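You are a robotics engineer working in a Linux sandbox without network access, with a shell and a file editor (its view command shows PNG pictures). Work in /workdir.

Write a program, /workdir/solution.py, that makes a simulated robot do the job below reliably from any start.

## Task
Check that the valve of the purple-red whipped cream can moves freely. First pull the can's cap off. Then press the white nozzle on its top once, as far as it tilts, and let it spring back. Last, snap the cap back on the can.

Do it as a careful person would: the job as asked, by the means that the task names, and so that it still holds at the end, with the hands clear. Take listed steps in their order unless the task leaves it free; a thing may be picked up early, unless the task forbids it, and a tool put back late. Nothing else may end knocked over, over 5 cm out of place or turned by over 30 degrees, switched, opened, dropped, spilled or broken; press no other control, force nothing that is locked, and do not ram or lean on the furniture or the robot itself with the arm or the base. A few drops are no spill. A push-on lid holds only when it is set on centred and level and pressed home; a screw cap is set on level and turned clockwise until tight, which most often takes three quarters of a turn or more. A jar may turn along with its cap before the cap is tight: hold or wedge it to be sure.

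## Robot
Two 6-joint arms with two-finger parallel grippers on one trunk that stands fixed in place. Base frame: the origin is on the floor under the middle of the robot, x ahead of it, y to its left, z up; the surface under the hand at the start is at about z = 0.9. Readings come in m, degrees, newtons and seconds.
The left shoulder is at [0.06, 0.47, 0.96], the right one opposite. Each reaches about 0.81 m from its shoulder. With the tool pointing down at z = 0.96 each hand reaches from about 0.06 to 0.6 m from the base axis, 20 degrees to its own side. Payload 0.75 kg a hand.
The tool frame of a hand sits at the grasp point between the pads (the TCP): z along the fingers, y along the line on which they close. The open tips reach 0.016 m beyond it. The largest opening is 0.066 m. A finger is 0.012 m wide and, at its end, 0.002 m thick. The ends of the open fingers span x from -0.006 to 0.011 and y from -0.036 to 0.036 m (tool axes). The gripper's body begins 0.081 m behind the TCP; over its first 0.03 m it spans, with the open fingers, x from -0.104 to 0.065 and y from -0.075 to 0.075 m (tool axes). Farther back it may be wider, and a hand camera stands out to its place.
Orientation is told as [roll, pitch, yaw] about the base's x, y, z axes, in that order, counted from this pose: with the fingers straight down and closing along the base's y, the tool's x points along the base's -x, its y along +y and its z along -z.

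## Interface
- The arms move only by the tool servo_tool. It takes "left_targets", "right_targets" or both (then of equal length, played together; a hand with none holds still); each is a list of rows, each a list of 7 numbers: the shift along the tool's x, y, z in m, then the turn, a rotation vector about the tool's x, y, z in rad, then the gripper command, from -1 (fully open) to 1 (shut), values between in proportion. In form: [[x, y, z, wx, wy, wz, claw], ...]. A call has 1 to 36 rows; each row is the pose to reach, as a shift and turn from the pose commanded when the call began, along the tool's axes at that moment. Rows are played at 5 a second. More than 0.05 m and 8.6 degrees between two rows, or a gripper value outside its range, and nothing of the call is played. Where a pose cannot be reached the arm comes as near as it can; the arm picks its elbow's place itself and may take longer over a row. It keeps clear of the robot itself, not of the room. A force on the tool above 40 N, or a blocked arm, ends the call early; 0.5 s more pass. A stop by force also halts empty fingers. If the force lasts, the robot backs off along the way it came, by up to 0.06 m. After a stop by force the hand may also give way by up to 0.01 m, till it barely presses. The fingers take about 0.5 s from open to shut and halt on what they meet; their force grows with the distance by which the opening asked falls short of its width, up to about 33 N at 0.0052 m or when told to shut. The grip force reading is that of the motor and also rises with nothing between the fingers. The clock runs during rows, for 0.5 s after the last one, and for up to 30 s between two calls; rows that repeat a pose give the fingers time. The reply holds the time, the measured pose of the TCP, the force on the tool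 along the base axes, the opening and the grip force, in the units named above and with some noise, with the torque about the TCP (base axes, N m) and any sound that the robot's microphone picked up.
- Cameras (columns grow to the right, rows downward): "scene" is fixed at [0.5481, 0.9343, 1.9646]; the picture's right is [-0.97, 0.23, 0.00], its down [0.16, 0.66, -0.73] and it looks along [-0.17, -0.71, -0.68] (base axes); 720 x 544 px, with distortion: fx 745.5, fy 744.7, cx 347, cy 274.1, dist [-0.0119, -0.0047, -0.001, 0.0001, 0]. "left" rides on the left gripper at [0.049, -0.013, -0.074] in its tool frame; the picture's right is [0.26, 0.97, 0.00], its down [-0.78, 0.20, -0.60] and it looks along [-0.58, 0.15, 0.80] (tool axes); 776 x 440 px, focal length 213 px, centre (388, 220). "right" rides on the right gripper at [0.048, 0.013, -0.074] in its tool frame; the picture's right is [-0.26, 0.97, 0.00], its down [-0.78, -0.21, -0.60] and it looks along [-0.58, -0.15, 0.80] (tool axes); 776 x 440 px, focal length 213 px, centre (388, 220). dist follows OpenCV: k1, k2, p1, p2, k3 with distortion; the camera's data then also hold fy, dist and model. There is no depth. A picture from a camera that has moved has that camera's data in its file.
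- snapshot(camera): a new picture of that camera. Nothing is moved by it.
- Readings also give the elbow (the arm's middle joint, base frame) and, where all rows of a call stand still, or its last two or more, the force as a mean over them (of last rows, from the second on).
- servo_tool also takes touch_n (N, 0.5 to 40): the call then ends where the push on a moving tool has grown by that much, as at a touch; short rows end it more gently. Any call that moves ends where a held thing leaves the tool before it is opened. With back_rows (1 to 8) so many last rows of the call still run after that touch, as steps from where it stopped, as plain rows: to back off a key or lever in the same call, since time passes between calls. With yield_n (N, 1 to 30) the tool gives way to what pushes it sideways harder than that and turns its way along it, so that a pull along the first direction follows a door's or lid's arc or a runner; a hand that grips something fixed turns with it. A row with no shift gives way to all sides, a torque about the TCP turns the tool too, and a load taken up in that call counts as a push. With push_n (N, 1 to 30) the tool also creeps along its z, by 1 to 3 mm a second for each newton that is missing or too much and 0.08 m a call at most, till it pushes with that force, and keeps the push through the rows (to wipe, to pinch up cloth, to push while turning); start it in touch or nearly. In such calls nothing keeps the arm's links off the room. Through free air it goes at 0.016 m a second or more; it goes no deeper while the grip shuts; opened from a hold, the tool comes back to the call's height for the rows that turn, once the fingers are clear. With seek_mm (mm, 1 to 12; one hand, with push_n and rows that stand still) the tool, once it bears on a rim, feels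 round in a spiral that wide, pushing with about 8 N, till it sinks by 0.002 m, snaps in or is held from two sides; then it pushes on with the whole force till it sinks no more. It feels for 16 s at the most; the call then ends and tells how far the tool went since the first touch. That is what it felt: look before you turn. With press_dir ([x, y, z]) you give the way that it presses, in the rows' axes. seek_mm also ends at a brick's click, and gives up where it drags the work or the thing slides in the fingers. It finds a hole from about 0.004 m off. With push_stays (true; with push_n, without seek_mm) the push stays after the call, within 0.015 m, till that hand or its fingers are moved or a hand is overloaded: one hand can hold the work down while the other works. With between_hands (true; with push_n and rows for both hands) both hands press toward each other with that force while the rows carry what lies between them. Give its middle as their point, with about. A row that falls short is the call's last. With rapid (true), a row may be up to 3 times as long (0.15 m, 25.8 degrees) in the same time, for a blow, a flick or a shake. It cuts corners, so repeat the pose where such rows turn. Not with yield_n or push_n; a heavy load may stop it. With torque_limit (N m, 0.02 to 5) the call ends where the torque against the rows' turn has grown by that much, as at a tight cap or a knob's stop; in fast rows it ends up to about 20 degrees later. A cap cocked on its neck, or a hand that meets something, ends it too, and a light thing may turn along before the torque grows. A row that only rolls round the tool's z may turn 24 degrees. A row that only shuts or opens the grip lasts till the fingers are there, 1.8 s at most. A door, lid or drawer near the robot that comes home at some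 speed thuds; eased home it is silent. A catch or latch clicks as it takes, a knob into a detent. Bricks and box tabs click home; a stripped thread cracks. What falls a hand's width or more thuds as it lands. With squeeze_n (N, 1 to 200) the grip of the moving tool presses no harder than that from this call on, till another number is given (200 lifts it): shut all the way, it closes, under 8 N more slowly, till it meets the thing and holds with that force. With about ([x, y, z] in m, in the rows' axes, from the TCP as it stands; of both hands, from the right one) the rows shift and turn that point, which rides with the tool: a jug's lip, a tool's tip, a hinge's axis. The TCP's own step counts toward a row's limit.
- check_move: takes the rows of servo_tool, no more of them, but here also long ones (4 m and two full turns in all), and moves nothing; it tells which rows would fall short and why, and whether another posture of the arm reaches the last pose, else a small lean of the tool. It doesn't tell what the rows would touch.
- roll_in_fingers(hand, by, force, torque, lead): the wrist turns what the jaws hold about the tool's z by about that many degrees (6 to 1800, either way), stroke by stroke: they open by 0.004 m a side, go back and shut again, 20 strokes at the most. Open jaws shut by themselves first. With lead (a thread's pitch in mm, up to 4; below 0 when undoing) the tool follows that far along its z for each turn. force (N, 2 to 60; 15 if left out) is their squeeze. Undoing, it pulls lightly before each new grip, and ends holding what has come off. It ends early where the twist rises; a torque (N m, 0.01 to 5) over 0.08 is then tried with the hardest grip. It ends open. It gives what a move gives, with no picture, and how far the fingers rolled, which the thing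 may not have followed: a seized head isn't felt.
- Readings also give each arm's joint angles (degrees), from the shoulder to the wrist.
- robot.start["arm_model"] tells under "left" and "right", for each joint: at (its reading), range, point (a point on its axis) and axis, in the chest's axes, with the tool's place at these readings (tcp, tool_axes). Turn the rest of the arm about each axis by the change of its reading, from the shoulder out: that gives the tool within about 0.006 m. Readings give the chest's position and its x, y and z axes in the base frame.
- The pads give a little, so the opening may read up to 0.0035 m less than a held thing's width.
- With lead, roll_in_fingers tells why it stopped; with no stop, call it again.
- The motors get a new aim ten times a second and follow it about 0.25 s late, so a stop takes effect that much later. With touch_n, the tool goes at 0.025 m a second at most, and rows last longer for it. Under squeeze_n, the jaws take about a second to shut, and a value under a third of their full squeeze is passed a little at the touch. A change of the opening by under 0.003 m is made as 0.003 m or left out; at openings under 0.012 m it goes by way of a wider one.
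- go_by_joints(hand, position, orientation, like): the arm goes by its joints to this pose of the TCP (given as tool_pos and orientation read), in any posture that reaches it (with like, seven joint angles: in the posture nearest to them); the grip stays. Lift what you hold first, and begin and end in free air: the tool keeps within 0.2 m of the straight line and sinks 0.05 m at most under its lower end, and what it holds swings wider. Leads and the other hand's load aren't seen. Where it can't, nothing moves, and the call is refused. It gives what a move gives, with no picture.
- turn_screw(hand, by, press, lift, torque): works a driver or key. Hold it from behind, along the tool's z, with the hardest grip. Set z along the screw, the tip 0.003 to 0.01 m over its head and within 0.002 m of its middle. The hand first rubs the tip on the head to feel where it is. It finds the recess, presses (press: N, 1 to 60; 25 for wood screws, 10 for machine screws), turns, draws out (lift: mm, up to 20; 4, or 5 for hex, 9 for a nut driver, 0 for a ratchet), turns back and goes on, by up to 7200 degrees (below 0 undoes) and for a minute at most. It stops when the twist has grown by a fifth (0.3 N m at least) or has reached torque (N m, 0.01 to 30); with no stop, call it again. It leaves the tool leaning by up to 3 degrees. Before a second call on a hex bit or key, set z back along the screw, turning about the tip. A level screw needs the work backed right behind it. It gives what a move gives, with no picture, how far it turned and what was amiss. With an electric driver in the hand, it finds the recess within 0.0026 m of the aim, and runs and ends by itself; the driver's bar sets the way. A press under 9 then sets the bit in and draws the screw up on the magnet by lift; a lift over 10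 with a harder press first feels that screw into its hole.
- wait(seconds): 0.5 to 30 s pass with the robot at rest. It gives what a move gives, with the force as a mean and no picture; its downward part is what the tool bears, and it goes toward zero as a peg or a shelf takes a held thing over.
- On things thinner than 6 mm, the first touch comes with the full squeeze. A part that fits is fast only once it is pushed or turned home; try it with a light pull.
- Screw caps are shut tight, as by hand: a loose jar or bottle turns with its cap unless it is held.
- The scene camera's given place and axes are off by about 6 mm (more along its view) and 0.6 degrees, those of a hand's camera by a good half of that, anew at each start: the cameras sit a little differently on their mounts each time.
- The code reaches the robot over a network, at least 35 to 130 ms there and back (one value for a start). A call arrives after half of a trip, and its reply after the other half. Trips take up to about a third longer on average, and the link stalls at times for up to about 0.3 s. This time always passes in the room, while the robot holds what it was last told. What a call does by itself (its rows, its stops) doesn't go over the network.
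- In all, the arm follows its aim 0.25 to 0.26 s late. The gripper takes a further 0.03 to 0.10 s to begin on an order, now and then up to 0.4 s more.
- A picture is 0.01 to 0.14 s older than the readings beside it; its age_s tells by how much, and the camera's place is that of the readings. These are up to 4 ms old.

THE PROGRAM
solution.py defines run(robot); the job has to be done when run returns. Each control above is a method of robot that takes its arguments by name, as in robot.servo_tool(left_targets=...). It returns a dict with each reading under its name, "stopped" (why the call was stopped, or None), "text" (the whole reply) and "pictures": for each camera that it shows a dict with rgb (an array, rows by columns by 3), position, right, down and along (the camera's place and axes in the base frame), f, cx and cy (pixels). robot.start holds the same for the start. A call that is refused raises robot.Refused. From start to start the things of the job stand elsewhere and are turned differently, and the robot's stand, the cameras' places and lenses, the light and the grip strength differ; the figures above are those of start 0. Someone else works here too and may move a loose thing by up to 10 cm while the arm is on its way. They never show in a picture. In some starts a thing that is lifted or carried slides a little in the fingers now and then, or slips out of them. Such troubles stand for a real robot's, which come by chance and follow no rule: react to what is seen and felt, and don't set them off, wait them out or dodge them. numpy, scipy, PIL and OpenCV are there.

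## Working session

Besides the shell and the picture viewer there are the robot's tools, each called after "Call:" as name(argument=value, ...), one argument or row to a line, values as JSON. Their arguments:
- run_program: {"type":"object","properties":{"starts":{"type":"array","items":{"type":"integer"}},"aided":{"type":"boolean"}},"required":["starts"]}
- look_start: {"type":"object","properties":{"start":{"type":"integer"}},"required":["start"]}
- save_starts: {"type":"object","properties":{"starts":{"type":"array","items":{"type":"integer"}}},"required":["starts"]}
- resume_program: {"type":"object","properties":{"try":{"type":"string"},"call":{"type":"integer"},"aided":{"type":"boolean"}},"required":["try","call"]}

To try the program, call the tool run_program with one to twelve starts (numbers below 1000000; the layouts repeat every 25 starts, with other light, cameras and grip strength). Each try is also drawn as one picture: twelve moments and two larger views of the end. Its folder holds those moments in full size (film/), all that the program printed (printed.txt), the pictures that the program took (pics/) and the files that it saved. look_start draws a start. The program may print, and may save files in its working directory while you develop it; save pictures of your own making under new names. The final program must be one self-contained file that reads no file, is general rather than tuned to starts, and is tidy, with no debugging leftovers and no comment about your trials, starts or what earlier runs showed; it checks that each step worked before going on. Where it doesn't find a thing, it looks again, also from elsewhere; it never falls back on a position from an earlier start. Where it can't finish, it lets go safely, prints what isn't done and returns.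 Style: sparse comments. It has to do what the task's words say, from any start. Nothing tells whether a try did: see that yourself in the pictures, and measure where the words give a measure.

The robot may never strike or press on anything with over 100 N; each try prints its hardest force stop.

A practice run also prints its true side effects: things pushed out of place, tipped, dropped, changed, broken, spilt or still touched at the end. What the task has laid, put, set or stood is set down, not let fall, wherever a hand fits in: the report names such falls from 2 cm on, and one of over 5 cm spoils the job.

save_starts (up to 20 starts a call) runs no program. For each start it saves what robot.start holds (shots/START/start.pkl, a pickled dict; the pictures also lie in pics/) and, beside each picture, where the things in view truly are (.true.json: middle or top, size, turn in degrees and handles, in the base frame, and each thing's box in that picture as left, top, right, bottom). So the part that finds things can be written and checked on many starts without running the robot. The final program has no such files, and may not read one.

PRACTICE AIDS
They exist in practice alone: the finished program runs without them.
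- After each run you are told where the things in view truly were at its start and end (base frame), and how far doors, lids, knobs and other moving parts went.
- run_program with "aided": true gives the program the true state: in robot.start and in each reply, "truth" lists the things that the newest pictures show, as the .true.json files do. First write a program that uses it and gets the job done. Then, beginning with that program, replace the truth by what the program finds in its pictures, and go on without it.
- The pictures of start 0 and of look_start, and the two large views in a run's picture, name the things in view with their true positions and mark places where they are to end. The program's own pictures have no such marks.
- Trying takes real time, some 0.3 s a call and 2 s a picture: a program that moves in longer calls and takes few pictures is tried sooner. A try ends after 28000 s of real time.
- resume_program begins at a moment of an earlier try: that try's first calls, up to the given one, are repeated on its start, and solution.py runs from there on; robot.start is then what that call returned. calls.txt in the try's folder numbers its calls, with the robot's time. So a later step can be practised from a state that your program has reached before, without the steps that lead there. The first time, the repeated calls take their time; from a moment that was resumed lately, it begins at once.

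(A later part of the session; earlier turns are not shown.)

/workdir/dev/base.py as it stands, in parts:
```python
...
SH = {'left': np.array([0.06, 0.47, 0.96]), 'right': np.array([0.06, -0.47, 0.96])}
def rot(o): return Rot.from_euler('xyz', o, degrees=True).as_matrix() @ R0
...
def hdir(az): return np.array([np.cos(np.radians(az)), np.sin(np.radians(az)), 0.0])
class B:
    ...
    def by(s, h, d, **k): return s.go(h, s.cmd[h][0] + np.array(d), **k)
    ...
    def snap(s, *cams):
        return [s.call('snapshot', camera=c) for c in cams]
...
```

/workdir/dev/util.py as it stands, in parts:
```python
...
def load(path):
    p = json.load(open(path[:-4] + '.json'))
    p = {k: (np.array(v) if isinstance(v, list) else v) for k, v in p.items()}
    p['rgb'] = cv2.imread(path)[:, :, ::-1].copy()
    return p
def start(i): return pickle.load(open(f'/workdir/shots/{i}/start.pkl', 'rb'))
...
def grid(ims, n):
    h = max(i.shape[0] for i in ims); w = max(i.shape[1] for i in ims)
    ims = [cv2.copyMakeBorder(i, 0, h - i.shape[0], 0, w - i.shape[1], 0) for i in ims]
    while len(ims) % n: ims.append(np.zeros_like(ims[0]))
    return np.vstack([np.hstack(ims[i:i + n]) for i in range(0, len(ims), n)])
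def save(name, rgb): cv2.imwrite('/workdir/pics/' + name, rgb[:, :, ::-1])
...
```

View /workdir/pics/o.png

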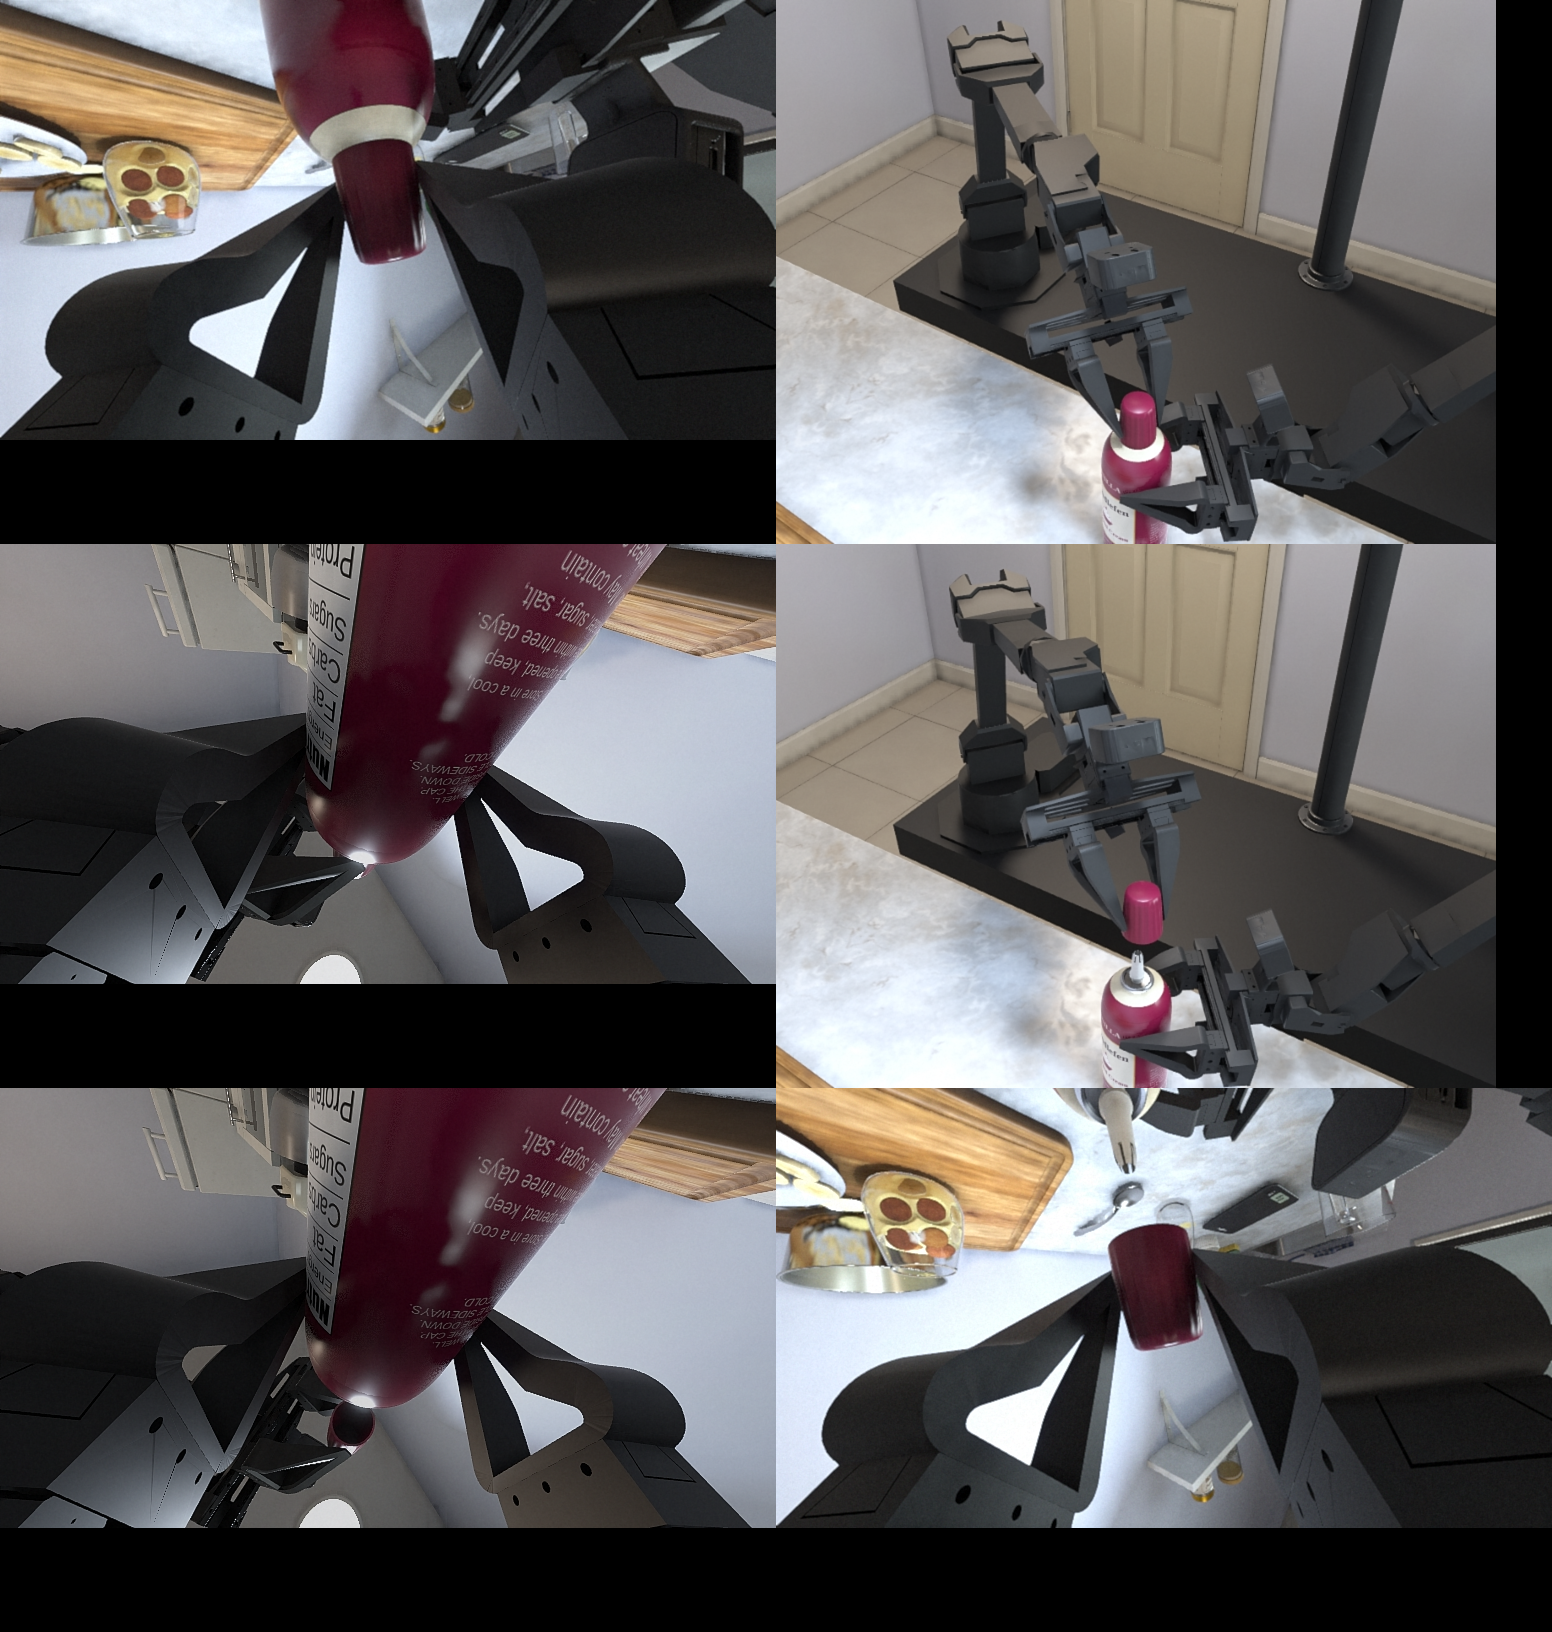

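```bash
cd /workdir; tail -4 runs/006_start13/calls.txt; python3 - <<'EOF'
import pickle
log=pickle.load(open('runs/006_start13/log.pkl','rb'))
for name,k,o,_ in log[-3:]:
    print(name,k,[t for t in o['truth'] if 'nozzle' in t['name'] or 'stem' in t['name'].split()])
EOF
cd dev; python3 -c "
from util import *
a=load('/workdir/runs/006_start13/pics/078_scene.png')['rgb'][320:460,310:420]
b=load('/workdir/runs/006_start13/pics/080_right.png')['rgb'][0:140,290:400][::-1,::-1]
save('o.png',grid([cv2.resize(x,None,fx=6,fy=6,interpolation=cv2.INTER_CUBIC) for x in (a,b)],2))"
```

```text
66 60.9 s servo_tool
67 61.0 s snapshot
68 61.1 s snapshot
69 61.2 s snapshot
snapshot {'camera': 'scene'} [{'name': 'cream nozzle', 'centre': [0.423, 0.001, 1.083], 'moves': 'turns', 'axis': [-0.86, 0.51, 0.0], 'pivot': [0.423, 0.001, 1.067], 'now': 0.0, 'shut_open': [0.0, 14.0]}, {'name': 'valve stem', 'centre': [0.423, 0.001, 1.068], 'moves': 'turns', 'axis': [0.51, 0.86, -0.01], 'pivot': [0.423, 0.001, 1.067], 'now': 0.0, 'shut_open': [-14.0, 14.0]}]
snapshot {'camera': 'left'} [{'name': 'cream nozzle', 'centre': [0.423, 0.001, 1.083], 'moves': 'turns', 'axis': [-0.86, 0.51, 0.0], 'pivot': [0.423, 0.001, 1.067], 'now': 0.0, 'shut_open': [0.0, 14.0]}, {'name': 'valve stem', 'centre': [0.423, 0.001, 1.068], 'moves': 'turns', 'axis': [0.51, 0.86, -0.01], 'pivot': [0.423, 0.001, 1.067], 'now': 0.0, 'shut_open': [-14.0, 14.0]}]
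snapshot {'camera': 'right'} [{'name': 'cream nozzle', 'centre': [0.423, 0.001, 1.083], 'moves': 'turns', 'axis': [-0.86, 0.51, 0.0], 'pivot': [0.423, 0.001, 1.067], 'now': 0.0, 'shut_open': [0.0, 14.0]}, {'name': 'valve stem', 'centre': [0.423, 0.001, 1.068], 'moves': 'turns', 'axis': [0.51, 0.86, -0.01], 'pivot': [0.423, 0.001, 1.067], 'now': 0.0, 'shut_open': [-14.0, 14.0]}]
```

View /workdir/pics/o.png

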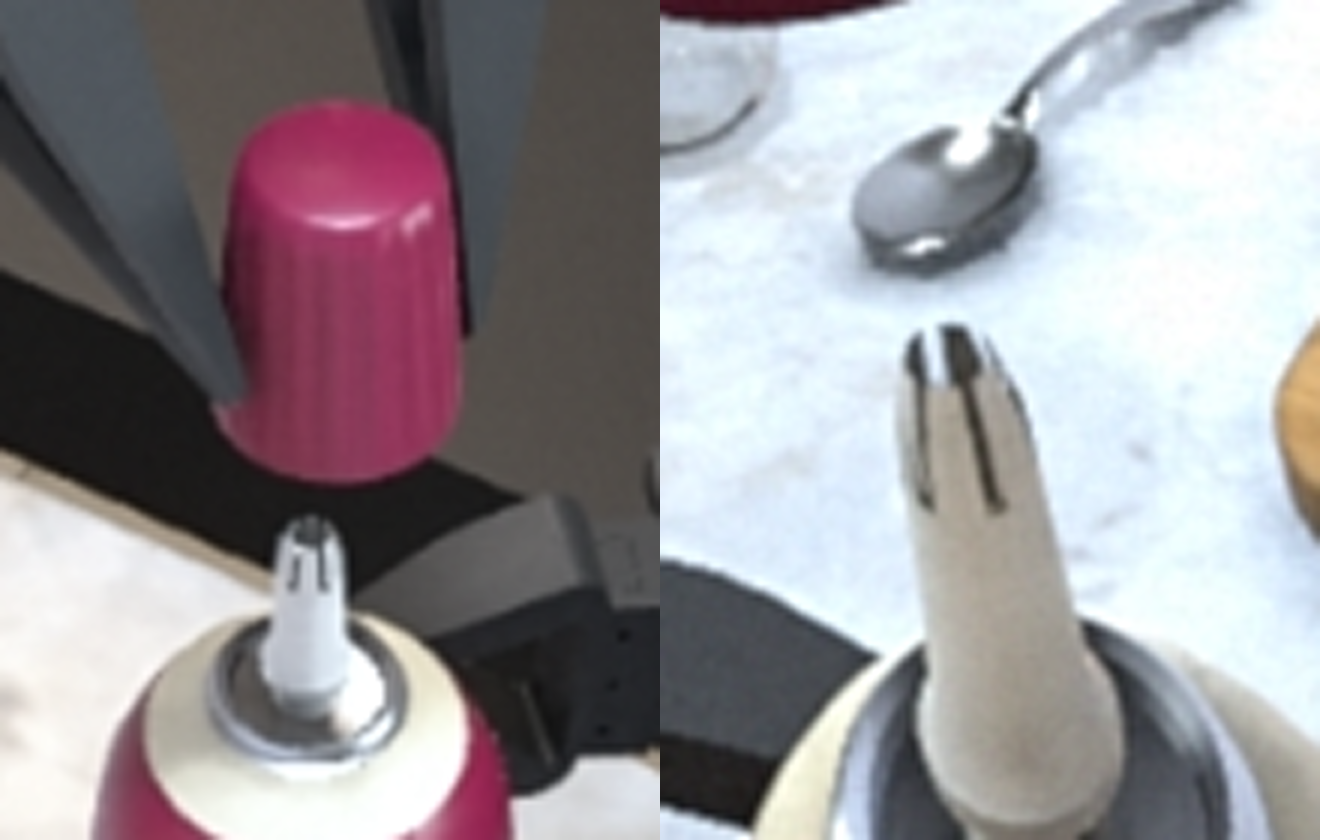

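```bash
cd /workdir; cat >> dev/ex.py <<'EOF'
def replay(b, *parts):
    for folder, n in parts:
        for name, k, o, _ in pickle.load(open(f'/workdir/runs/{folder}/log.pkl', 'rb'))[:n]:
            if name == 'go_by_joints': b.cmd[k['hand']] = (np.array(k['position']), rot(k['orientation']))
            elif name == 'servo_tool':
                for h in SH:
                    if h + '_targets' in k:
                        r = k[h + '_targets'][-1]; p, R = b.cmd[h]; b.cmd[h] = (p + R @ r[:3], R @ Rot.from_rotvec(r[3:6]).as_matrix()); b.claw[h] = r[6]
def tr(b, o=None):
    T = {t['name']: t for t in (o or b.last)['truth']}
    print('      ', {n[-8:]: (T[n]['centre'], T[n].get('now'), T[n].get('tilt')) for n in ('whipped cream can', 'can cap', 'cream nozzle', 'valve stem') if n in T}, [l for l in (o or b.last)['text'].split('\n') if l.startswith('heard')])
    return T
EOF
cat > dev/e4.py <<'EOF'
def run(robot):
    b = B(robot)
    replay(b, ('005_start13', 33), ('006_start13', 36))
    h = 'right'
    b.snap('scene')
    def cap_to(target, n=3):
        for i in range(n):
            b.by(h, [0, 0, 0], hold=0) if i == 0 else None
            T = {t['name']: t for t in b.last['truth']}
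            b.by(h, np.array(target) - T['can cap']['centre'], step=0.005, tag='cap_to'); tr(b)
    c = np.array([0.423, 0.001, 1.11])
    cap_to(c + [0, 0, 0.02]); cap_to(c)
    for az in (239, 59):
        for i in range(11):
            b.by(h, hdir(az) * 0.0025, tag=f'push {az}'); tr(b)
        b.snap('right', 'scene')
        cap_to(c)
EOF
cat dev/base.py dev/vis.py dev/kin.py dev/ex.py dev/e4.py > solution.py
```

```text
(no output)
```

Call:
resume_program(
  try="006_start13",
  call=69,
  aided=true,
)

```text
start 13: the program ran to its end; ended at 104 s after 43 calls; force stops 0; side effects: cream can is still touched; cream can/cap is still touched; picture: runs/007_start13/film.png
truly, at the start (base frame, m): whipped cream can middle [0.42, -0.001, 0.984], turned 59.0 degrees; can cap middle [0.42, -0.001, 1.088], turned 59.0 degrees; stand mixer beater middle [0.67, -0.66, 1.031], turned to 0.0 degrees (shut 0.0, open 180.0); mixer bowl middle [0.67, -0.678, 1.016], turned -90.0 degrees
truly, at the end (base frame, m): whipped cream can middle [0.426, 0.004, 0.984], turned 60.0 degrees; cream nozzle middle [0.426, 0.004, 1.083], turned to 0.0 degrees (shut 0.0, open 14.0); can cap middle [0.421, 0.001, 1.114], turned 56.0 degrees; valve stem middle [0.426, 0.004, 1.068], turned to -0.0 degrees (shut -14.0, open 14.0); glass of banana pudding middle [0.765, -0.077, 0.98], turned -92.0 degrees; banana slice middle [0.751, -0.159, 0.936], turned 159.0 degrees; banana slice middle [0.78, -0.154, 0.94], turned -10.0 degrees; serving spoon middle [0.756, 0.201, 0.913], turned -6.0 degrees; banana slice middle [0.776, -0.184, 0.932], turned 74.0 degrees; embossed plate middle [0.752, -0.224, 0.929], turned -78.0 degrees; stemless glass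 middle [0.67, 0.34, 0.96], turned -92.0 degrees; wooden cutting board middle [0.784, -0.199, 0.91], turned -92.0 degrees
truly, parts that move: stand mixer beater turns from 0 (shut) to 180 (open) degrees: 0 at the start, 0 to 0 on the way, 0 at the end; cream nozzle turns from 0 (shut) to 14 (open) degrees: 0 at the start, -5.5 to 5.2 on the way, 0 at the end; valve stem turns from -14 (shut) to 14 (open) degrees: 0 at the start, -1.2 to 1.2 on the way, -0 at the end
 45.6, -0.1] stop=None
       {'ream can': ([0.427, 0.005, 0.985], None, 2), 'can cap': ([0.435, 0.018, 1.111], None, 3), 'm nozzle': ([0.431, 0.009, 1.084], 4.4, None), 'lve stem': ([0.43, 0.007, 1.069], -1.1, None)} []
push 59      r t=97.4 p=[0.4383 0.0161 1.1012] lag=[ 1.5365 -4.4555 -7.621 ] adr=[50.1 42.  -3.7] cmd=[50.8 40.8 -2.9] F=[-14.2, -22.0, -6.1] op=0.0335 gf=32.3 q=[52.7, 22.1, 0.0, 64.2, -2.7, 45.7, -0.1] stop=None
       {'ream can': ([0.428, 0.006, 0.985], None, 3), 'can cap': ([0.437, 0.02, 1.111], None, 3), 'm nozzle': ([0.432, 0.011, 1.084], 4.8, None), 'lve stem': ([0.431, 0.009, 1.069], -1.0, None)} []
push 59      r t=98.4 p=[0.4395 0.0176 1.1014] lag=[ 1.4489 -5.0985 -7.421 ] adr=[50.1 42.  -3.7] cmd=[50.8 40.8 -2.9] F=[-15.1, -22.8, -6.2] op=0.0335 gf=31.8 q=[52.7, 22.6, 0.0, 63.4, -2.7, 46.1, 0.0] stop=None
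       {'ream can': ([0.429, 0.007, 0.985], None, 3), 'can cap': ([0.438, 0.021, 1.112], None, 3), 'm nozzle': ([0.433, 0.012, 1.085], 5.2, None), 'lve stem': ([0.432, 0.01, 1.069], -1.2, None)} []
             r t=99.3 p=[0.4396 0.0177 1.1015] lag=[ 1.5489 -4.9985 -7.321 ] adr=[50.1 42.  -3.7] cmd=[50.8 40.8 -2.9] F=[-13.7, -20.9, -5.6] op=0.0335 gf=31.2 q=[52.7, 22.7, 0.0, 63.3, -2.7, 46.1, 0.0] stop=None
cap_to       r t=101.3 p=[0.4277 0.0048 1.08  ] lag=[  4.6489   3.1015 -26.821 ] adr=[50.3 43.6 -3.6] cmd=[50.8 40.8 -2.9] F=[13.8, 18.0, 4.6] op=0.0332 gf=31.2 q=[52.8, 19.4, 0.0, 71.6, -2.7, 42.6, 0.1] stop=None
       {'ream can': ([0.426, 0.004, 0.984], None, 0), 'can cap': ([0.428, 0.01, 1.09], None, 4), 'm nozzle': ([0.426, 0.005, 1.083], 0.0, None), 'lve stem': ([0.426, 0.005, 1.068], -0.0, None)} []
cap_to       r t=103.1 p=[ 0.4206 -0.004   1.0965] lag=[  2.5489   3.3015 -30.321 ] adr=[50.6 43.9 -3.3] cmd=[50.8 40.8 -2.9] F=[0.3, 3.2, -8.4] op=0.0332 gf=31.1 q=[52.9, 17.2, 0.0, 71.6, -2.4, 45.1, 0.0] stop=None
       {'ream can': ([0.426, 0.004, 0.984], None, 0), 'can cap': ([0.42, 0.001, 1.107], None, 4), 'm nozzle': ([0.426, 0.004, 1.083], 0.0, None), 'lve stem': ([0.426, 0.004, 1.068], -0.0, None)} []
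cap_to       r t=104.1 p=[ 0.4218 -0.0035  1.1034] lag=[  0.7489   3.8015 -26.421 ] adr=[50.7 43.5 -3.2] cmd=[50.8 40.8 -2.9] F=[-2.6, -1.8, -8.0] op=0.0332 gf=31.0 q=[52.7, 17.2, 0.0, 70.5, -2.1, 45.8, -0.4] stop=None
       {'ream can': ([0.426, 0.004, 0.984], None, 0), 'can cap': ([0.421, 0.001, 1.114], None, 4), 'm nozzle': ([0.426, 0.004, 1.083], 0.0, None), 'lve stem': ([0.426, 0.004, 1.068], -0.0, None)} []
```

```bash
cd /workdir; sed -e 's/adr=.*F=/F=/' -e 's/op=.*//' -e 's/None//g' runs/007_start13/printed.txt | paste - - | cut -c1-300 | tr -s ' ' | head -40; cd dev; python3 -c "
from util import *
fs=sorted(glob.glob('/workdir/runs/007_start13/pics/*.png'))
print([f.split('/')[-1] for f in fs])
save('o.png',grid([load(f)['rgb'] for f in fs[-4:]],2))"
```

```text
 r t=62.1 p=[0.4253 0.0012 1.1455] lag=[ 1.2489 -0.4985 -10.321 ] F=[-10.6, -12.7, -9.8] 	cap_to r t=64.0 p=[0.4257 0.0022 1.1097] lag=[ 1.6489 4.5015 -20.121 ] F=[9.9, 14.2, 6.9] 
 {'ream can': ([0.422, 0.001, 0.984], , 0), 'can cap': ([0.424, 0.006, 1.12], , 2), 'm nozzle': ([0.423, 0.001, 1.083], 0.0, ), 'lve stem': ([0.423, 0.001, 1.068], 0.0, )} []	cap_to r t=65.4 p=[ 0.4257 -0.0019 1.1089] lag=[ 2.6489 5.4015 -30.921 ] F=[2.4, 3.1, -6.6] 
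 {'ream can': ([0.422, 0.001, 0.984], , 0), 'can cap': ([0.424, 0.002, 1.119], , 1), 'm nozzle': ([0.423, 0.001, 1.083], 0.0, ), 'lve stem': ([0.423, 0.001, 1.068], 0.0, )} []	cap_to r t=66.8 p=[ 0.4254 -0.0028 1.1194] lag=[ 3.3489 5.5015 -31.421 ] F=[-0.1, 1.7, -8.1] 
 {'ream can': ([0.422, 0.001, 0.984], , 0), 'can cap': ([0.424, 0.001, 1.13], , 1), 'm nozzle': ([0.423, 0.001, 1.083], 0.0, ), 'lve stem': ([0.423, 0.001, 1.068], 0.0, )} []	 r t=67.6 p=[ 0.4254 -0.0029 1.1199] lag=[ 3.3489 5.4015 -30.921 ] F=[0.2, 1.2, -6.9] 
cap_to r t=69.4 p=[ 0.4249 -0.0039 1.1052] lag=[ 3.8489 4.4015 -25.621 ] F=[12.8, 15.3, 5.8] 	 {'ream can': ([0.422, 0.001, 0.984], , 0), 'can cap': ([0.424, 0.0, 1.116], , 1), 'm nozzle': ([0.423, 0.001, 1.083], 0.0, ), 'lve stem': ([0.423, 0.001, 1.068], 0.0, )} []
cap_to r t=70.5 p=[ 0.4235 -0.0035 1.0988] lag=[ 3.4489 3.8015 -26.021 ] F=[11.7, 14.1, 4.4] 	 {'ream can': ([0.422, 0.001, 0.984], , 0), 'can cap': ([0.422, 0.001, 1.109], , 1), 'm nozzle': ([0.423, 0.001, 1.083], 0.0, ), 'lve stem': ([0.423, 0.001, 1.068], 0.0, )} []
cap_to r t=71.5 p=[ 0.4234 -0.0035 1.099 ] lag=[ 2.3489 3.8015 -26.821 ] F=[7.1, 8.9, 0.3] 	 {'ream can': ([0.422, 0.001, 0.984], , 0), 'can cap': ([0.422, 0.001, 1.109], , 1), 'm nozzle': ([0.423, 0.001, 1.083], 0.0, ), 'lve stem': ([0.423, 0.001, 1.068], 0.0, )} []
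push 239 r t=72.5 p=[ 0.4227 -0.0046 1.1 ] lag=[ 2.9365 4.8445 -25.821 ] F=[11.4, 16.3, 5.3] 	 {'ream can': ([0.422, 0.001, 0.984], , 0), 'can cap': ([0.422, 0.0, 1.11], , 1), 'm nozzle': ([0.423, 0.001, 1.083], 0.0, ), 'lve stem': ([0.423, 0.001, 1.068], 0.0, )} []
push 239 r t=73.4 p=[ 0.4211 -0.0066 1.1001] lag=[ 2.6241 4.9874 -25.721 ] F=[12.5, 16.2, 5.6] 	 {'ream can': ([0.422, 0.001, 0.984], , 0), 'can cap': ([0.42, -0.003, 1.11], , 1), 'm nozzle': ([0.423, 0.001, 1.083], 0.0, ), 'lve stem': ([0.423, 0.001, 1.068], 0.0, )} []
push 239 r t=74.4 p=[ 0.4202 -0.0082 1.1007] lag=[ 3.0117 5.5303 -25.121 ] F=[11.3, 17.0, 5.5] 	 {'ream can': ([0.422, 0.001, 0.984], , 0), 'can cap': ([0.419, -0.004, 1.111], , 1), 'm nozzle': ([0.423, 0.001, 1.083], 0.0, ), 'lve stem': ([0.423, 0.001, 1.068], 0.0, )} []
push 239 r t=75.4 p=[ 0.4181 -0.0105 1.1014] lag=[ 2.1993 5.3732 -24.421 ] F=[11.1, 16.6, 5.8] 	 {'ream can': ([0.422, 0.001, 0.984], , 0), 'can cap': ([0.417, -0.006, 1.112], , 1), 'm nozzle': ([0.423, 0.001, 1.083], 0.0, ), 'lve stem': ([0.423, 0.001, 1.068], 0.0, )} []
push 239 r t=76.4 p=[ 0.4168 -0.0125 1.1011] lag=[ 2.1869 5.5161 -24.721 ] F=[13.5, 17.7, 5.4] 	 {'ream can': ([0.422, 0.001, 0.984], , 0), 'can cap': ([0.416, -0.008, 1.111], , 1), 'm nozzle': ([0.422, 0.0, 1.083], -1.3, ), 'lve stem': ([0.422, 0.001, 1.068], -0.2, )} []
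push 239 r t=77.3 p=[ 0.4159 -0.0135 1.1014] lag=[ 2.5745 6.659 -24.421 ] F=[13.4, 19.1, 6.5] 	 {'ream can': ([0.422, 0.0, 0.984], , 0), 'can cap': ([0.415, -0.009, 1.112], , 2), 'm nozzle': ([0.421, 0.0, 1.083], -2.4, ), 'lve stem': ([0.422, 0.0, 1.068], -0.2, )} []
push 239 r t=78.3 p=[ 0.4148 -0.0152 1.1018] lag=[ 2.7621 7.102 -24.021 ] F=[13.1, 20.9, 5.7] 	 {'ream can': ([0.421, 0.0, 0.984], , 1), 'can cap': ([0.413, -0.011, 1.112], , 2), 'm nozzle': ([0.42, -0.001, 1.084], -3.2, ), 'lve stem': ([0.42, -0.001, 1.068], 0.0, )} []
push 239 r t=79.3 p=[ 0.4132 -0.017 1.102 ] lag=[ 2.4497 7.4449 -23.821 ] F=[14.7, 21.3, 5.5] 	 {'ream can': ([0.421, -0.001, 0.984], , 1), 'can cap': ([0.412, -0.013, 1.112], , 2), 'm nozzle': ([0.418, -0.003, 1.084], -4.2, ), 'lve stem': ([0.419, -0.002, 1.068], 0.7, )} []
push 239 r t=80.3 p=[ 0.4112 -0.019 1.1021] lag=[ 1.7373 7.5878 -23.721 ] F=[14.7, 21.7, 4.7] 	 {'ream can': ([0.419, -0.002, 0.985], , 2), 'can cap': ([0.41, -0.015, 1.112], , 2), 'm nozzle': ([0.417, -0.005, 1.084], -4.6, ), 'lve stem': ([0.417, -0.003, 1.068], 0.9, )} []
push 239 r t=81.2 p=[ 0.4103 -0.0199 1.1023] lag=[ 2.1249 8.8307 -23.521 ] F=[15.9, 21.6, 4.1] 	 {'ream can': ([0.418, -0.002, 0.985], , 2), 'can cap': ([0.409, -0.016, 1.113], , 2), 'm nozzle': ([0.416, -0.006, 1.084], -5.0, ), 'lve stem': ([0.416, -0.004, 1.069], 1.2, )} []
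push 239 r t=82.2 p=[ 0.4086 -0.022 1.1023] lag=[ 1.7125 8.8736 -23.521 ] F=[14.1, 22.7, 4.9] 	 {'ream can': ([0.417, -0.003, 0.985], , 2), 'can cap': ([0.407, -0.018, 1.113], , 2), 'm nozzle': ([0.414, -0.007, 1.084], -5.5, ), 'lve stem': ([0.415, -0.005, 1.069], 1.1, )} []
 r t=83.1 p=[ 0.4085 -0.0221 1.1024] lag=[ 1.6125 8.7736 -23.421 ] F=[13.9, 22.3, 4.7] 	cap_to r t=85.1 p=[ 0.4212 -0.0118 1.1139] lag=[-1.6875 0.0736 -8.921 ] F=[-10.8, -13.2, -7.8] 
 {'ream can': ([0.42, -0.001, 0.984], , 1), 'can cap': ([0.42, -0.008, 1.124], , 3), 'm nozzle': ([0.421, -0.001, 1.084], -0.0, ), 'lve stem': ([0.421, -0.001, 1.068], 0.0, )} []	cap_to r t=86.7 p=[ 0.4259 -0.0046 1.0993] lag=[ 0.0125 -1.7264 -9.521 ] F=[-10.4, -14.8, -5.4] 
 {'ream can': ([0.42, -0.001, 0.984], , 1), 'can cap': ([0.425, -0.001, 1.11], , 3), 'm nozzle': ([0.421, -0.001, 1.084], -0.0, ), 'lve stem': ([0.421, -0.001, 1.068], 0.0, )} []	cap_to r t=87.7 p=[ 0.4241 -0.0027 1.0996] lag=[ 0.2125 -1.8264 -9.221 ] F=[-8.6, -14.2, -4.7] 
 {'ream can': ([0.42, 0.0, 0.984], , 1), 'can cap': ([0.423, 0.001, 1.11], , 3), 'm nozzle': ([0.421, -0.001, 1.084], -0.0, ), 'lve stem': ([0.421, -0.001, 1.068], 0.0, )} []	push 59 r t=88.6 p=[ 0.4251 -0.0002 1.0997] lag=[-0.0751 -1.4693 -9.121 ] F=[-10.7, -14.7, -6.9] 
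 {'ream can': ([0.42, 0.0, 0.984], , 1), 'can cap': ([0.424, 0.003, 1.11], , 3), 'm nozzle': ([0.421, -0.001, 1.084], -0.0, ), 'lve stem': ([0.421, -0.001, 1.068], 0.0, )} []	push 59 r t=89.6 p=[0.4265 0.002 1.0996] lag=[ 0.0373 -1.4122 -9.221 ] F=[-9.2, -14.2, -6.8] 
 {'ream can': ([0.42, 0.0, 0.984], , 1), 'can cap': ([0.425, 0.006, 1.11], , 3), 'm nozzle': ([0.421, -0.001, 1.084], -0.0, ), 'lve stem': ([0.421, -0.001, 1.068], 0.0, )} []	push 59 r t=90.6 p=[0.4282 0.0039 1.0997] lag=[ 0.4497 -1.6551 -9.121 ] F=[-11.3, -16.8, -7.5] 
 {'ream can': ([0.42, 0.0, 0.984], , 1), 'can cap': ([0.427, 0.008, 1.11], , 3), 'm nozzle': ([0.422, 0.0, 1.084], 0.9, ), 'lve stem': ([0.421, 0.0, 1.068], 0.0, )} []	push 59 r t=91.6 p=[0.4294 0.0054 1.1001] lag=[ 0.3621 -2.298 -8.721 ] F=[-11.6, -17.4, -7.6] 
 {'ream can': ([0.421, 0.0, 0.984], , 1), 'can cap': ([0.428, 0.009, 1.11], , 3), 'm nozzle': ([0.423, 0.001, 1.084], 1.6, ), 'lve stem': ([0.422, 0.001, 1.068], 0.0, )} []	push 59 r t=92.5 p=[0.4308 0.0075 1.1 ] lag=[ 0.4745 -2.341 -8.821 ] F=[-11.6, -18.7, -7.2] 
 {'ream can': ([0.422, 0.001, 0.984], , 1), 'can cap': ([0.429, 0.011, 1.11], , 3), 'm nozzle': ([0.425, 0.003, 1.084], 2.0, ), 'lve stem': ([0.424, 0.002, 1.068], -0.2, )} []	push 59 r t=93.5 p=[0.4322 0.009 1.1003] lag=[ 0.5869 -2.9839 -8.521 ] F=[-12.9, -18.9, -7.3] 
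 {'ream can': ([0.423, 0.002, 0.985], , 2), 'can cap': ([0.431, 0.013, 1.111], , 3), 'm nozzle': ([0.426, 0.004, 1.084], 2.6, ), 'lve stem': ([0.425, 0.003, 1.068], -0.4, )} []	push 59 r t=94.5 p=[0.434 0.0113 1.1006] lag=[ 1.0993 -2.8268 -8.221 ] F=[-14.1, -20.4, -8.8] 
 {'ream can': ([0.425, 0.003, 0.985], , 2), 'can cap': ([0.433, 0.015, 1.111], , 3), 'm nozzle': ([0.428, 0.006, 1.084], 3.4, ), 'lve stem': ([0.427, 0.005, 1.068], -1.0, )} []	push 59 r t=95.5 p=[0.4356 0.013 1.1006] lag=[ 1.4117 -3.2697 -8.221 ] F=[-13.0, -20.7, -7.8] 
 {'ream can': ([0.426, 0.004, 0.985], , 2), 'can cap': ([0.434, 0.017, 1.111], , 3), 'm nozzle': ([0.429, 0.008, 1.084], 3.8, ), 'lve stem': ([0.429, 0.006, 1.069], -0.8, )} []	push 59 r t=96.5 p=[0.4367 0.0145 1.101 ] lag=[ 1.2241 -3.9126 -7.821 ] F=[-13.3, -22.1, -7.0] 
 {'ream can': ([0.427, 0.005, 0.985], , 2), 'can cap': ([0.435, 0.018, 1.111], , 3), 'm nozzle': ([0.431, 0.009, 1.084], 4.4, ), 'lve stem': ([0.43, 0.007, 1.069], -1.1, )} []	push 59 r t=97.4 p=[0.4383 0.0161 1.1012] lag=[ 1.5365 -4.4555 -7.621 ] F=[-14.2, -22.0, -6.1] 
 {'ream can': ([0.428, 0.006, 0.985], , 3), 'can cap': ([0.437, 0.02, 1.111], , 3), 'm nozzle': ([0.432, 0.011, 1.084], 4.8, ), 'lve stem': ([0.431, 0.009, 1.069], -1.0, )} []	push 59 r t=98.4 p=[0.4395 0.0176 1.1014] lag=[ 1.4489 -5.0985 -7.421 ] F=[-15.1, -22.8, -6.2] 
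 {'ream can': ([0.429, 0.007, 0.985], , 3), 'can cap': ([0.438, 0.021, 1.112], , 3), 'm nozzle': ([0.433, 0.012, 1.085], 5.2, ), 'lve stem': ([0.432, 0.01, 1.069], -1.2, )} []	 r t=99.3 p=[0.4396 0.0177 1.1015] lag=[ 1.5489 -4.9985 -7.321 ] F=[-13.7, -20.9, -5.6] 
cap_to r t=101.3 p=[0.4277 0.0048 1.08 ] lag=[ 4.6489 3.1015 -26.821 ] F=[13.8, 18.0, 4.6] 	 {'ream can': ([0.426, 0.004, 0.984], , 0), 'can cap': ([0.428, 0.01, 1.09], , 4), 'm nozzle': ([0.426, 0.005, 1.083], 0.0, ), 'lve stem': ([0.426, 0.005, 1.068], -0.0, )} []
cap_to r t=103.1 p=[ 0.4206 -0.004 1.0965] lag=[ 2.5489 3.3015 -30.321 ] F=[0.3, 3.2, -8.4] 	 {'ream can': ([0.426, 0.004, 0.984], , 0), 'can cap': ([0.42, 0.001, 1.107], , 4), 'm nozzle': ([0.426, 0.004, 1.083], 0.0, ), 'lve stem': ([0.426, 0.004, 1.068], -0.0, )} []
cap_to r t=104.1 p=[ 0.4218 -0.0035 1.1034] lag=[ 0.7489 3.8015 -26.421 ] F=[-2.6, -1.8, -8.0] 	 {'ream can': ([0.426, 0.004, 0.984], , 0), 'can cap': ([0.421, 0.001, 1.114], , 4), 'm nozzle': ([0.426, 0.004, 1.083], 0.0, ), 'lve stem': ([0.426, 0.004, 1.068], -0.0, )} []
['082_right.png', '083_scene.png', '106_right.png', '107_scene.png', '125_right.png', '126_scene.png']
```

View /workdir/pics/o.png

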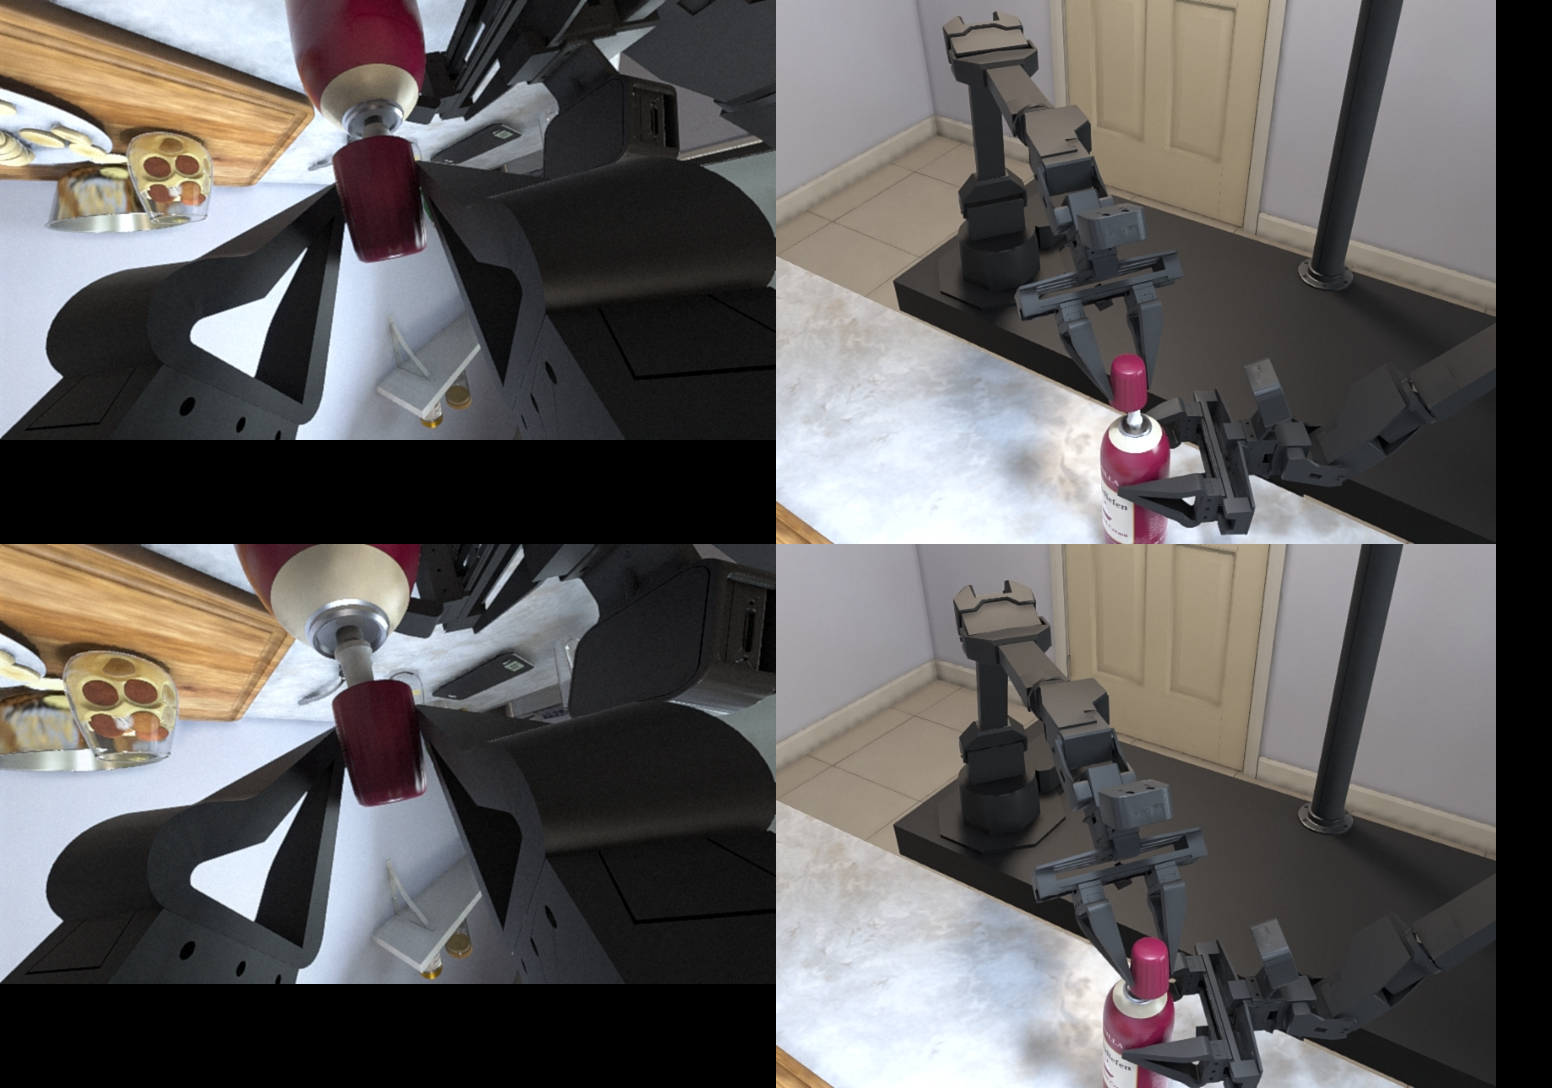

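```bash
cd /workdir/dev; python3 -c "
from util import *
out=[]
for cam in ['left','right']:
    st=np.array([start(i)['pictures'][cam]['rgb'].mean(2) for i in range(25)])
    print(cam,[start(i)['pictures'][cam]['f'] for i in range(25)][:8], start(3)['pictures'][cam].keys())
    m=(st<70).mean(0)
    out.append(cv2.resize(np.dstack([m*255]*3).astype(np.uint8),None,fx=2,fy=2))
save('o.png',np.vstack(out))
from base import rot
for i in (0,5,9):
  s=start(i)
  for h in ['left','right']:
    R=rot(s[h+'_orientation']); p=s['pictures'][h]
    print(h,R.T@(p['position']-s[h+'_tool_pos'])*1000,R.T@p['right'],R.T@p['down'],R.T@p['along'],p['cx'],p['cy'])
"
```

```text
left [212.7, 212.7, 212.7, 212.7, 212.7, 212.7, 212.7, 212.7] dict_keys(['position', 'right', 'down', 'along', 'f', 'cx', 'cy', 'age_s', 'rgb'])
right [212.7, 212.7, 212.7, 212.7, 212.7, 212.7, 212.7, 212.7] dict_keys(['position', 'right', 'down', 'along', 'f', 'cx', 'cy', 'age_s', 'rgb'])
left [ 47.8644 -12.5829 -73.6504] [0.2564 0.9666 0.0011] [-0.7746  0.2063 -0.598 ] [-0.5781  0.1525  0.8015] 388.0 220.0
right [ 49.4965  12.6266 -74.2008] [-0.256   0.9667  0.0005] [-0.7746 -0.2047 -0.5985] [-0.5784 -0.1535  0.8012] 388.0 220.0
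left [ 48.2148 -13.5575 -73.6863] [ 0.2567  0.9664 -0.0009] [-0.7753  0.2053 -0.5973] [-0.577   0.154   0.8021] 388.0 220.0
right [ 48.7963  13.3843 -74.2611] [-0.2561  0.9668 -0.0005] [-0.776  -0.2059 -0.5962] [-0.5764 -0.1524  0.8029] 388.0 220.0
left [ 48.8937 -12.4845 -73.6605] [ 0.2555  0.9669 -0.0011] [-0.7756  0.2043 -0.5973] [-0.5772  0.1535  0.8019] 388.0 220.0
right [ 48.4806  12.1281 -74.0957] [-0.2569  0.9665  0.0003] [-0.7757 -0.206  -0.5965] [-0.5765 -0.1535  0.8025] 388.0 220.0
```

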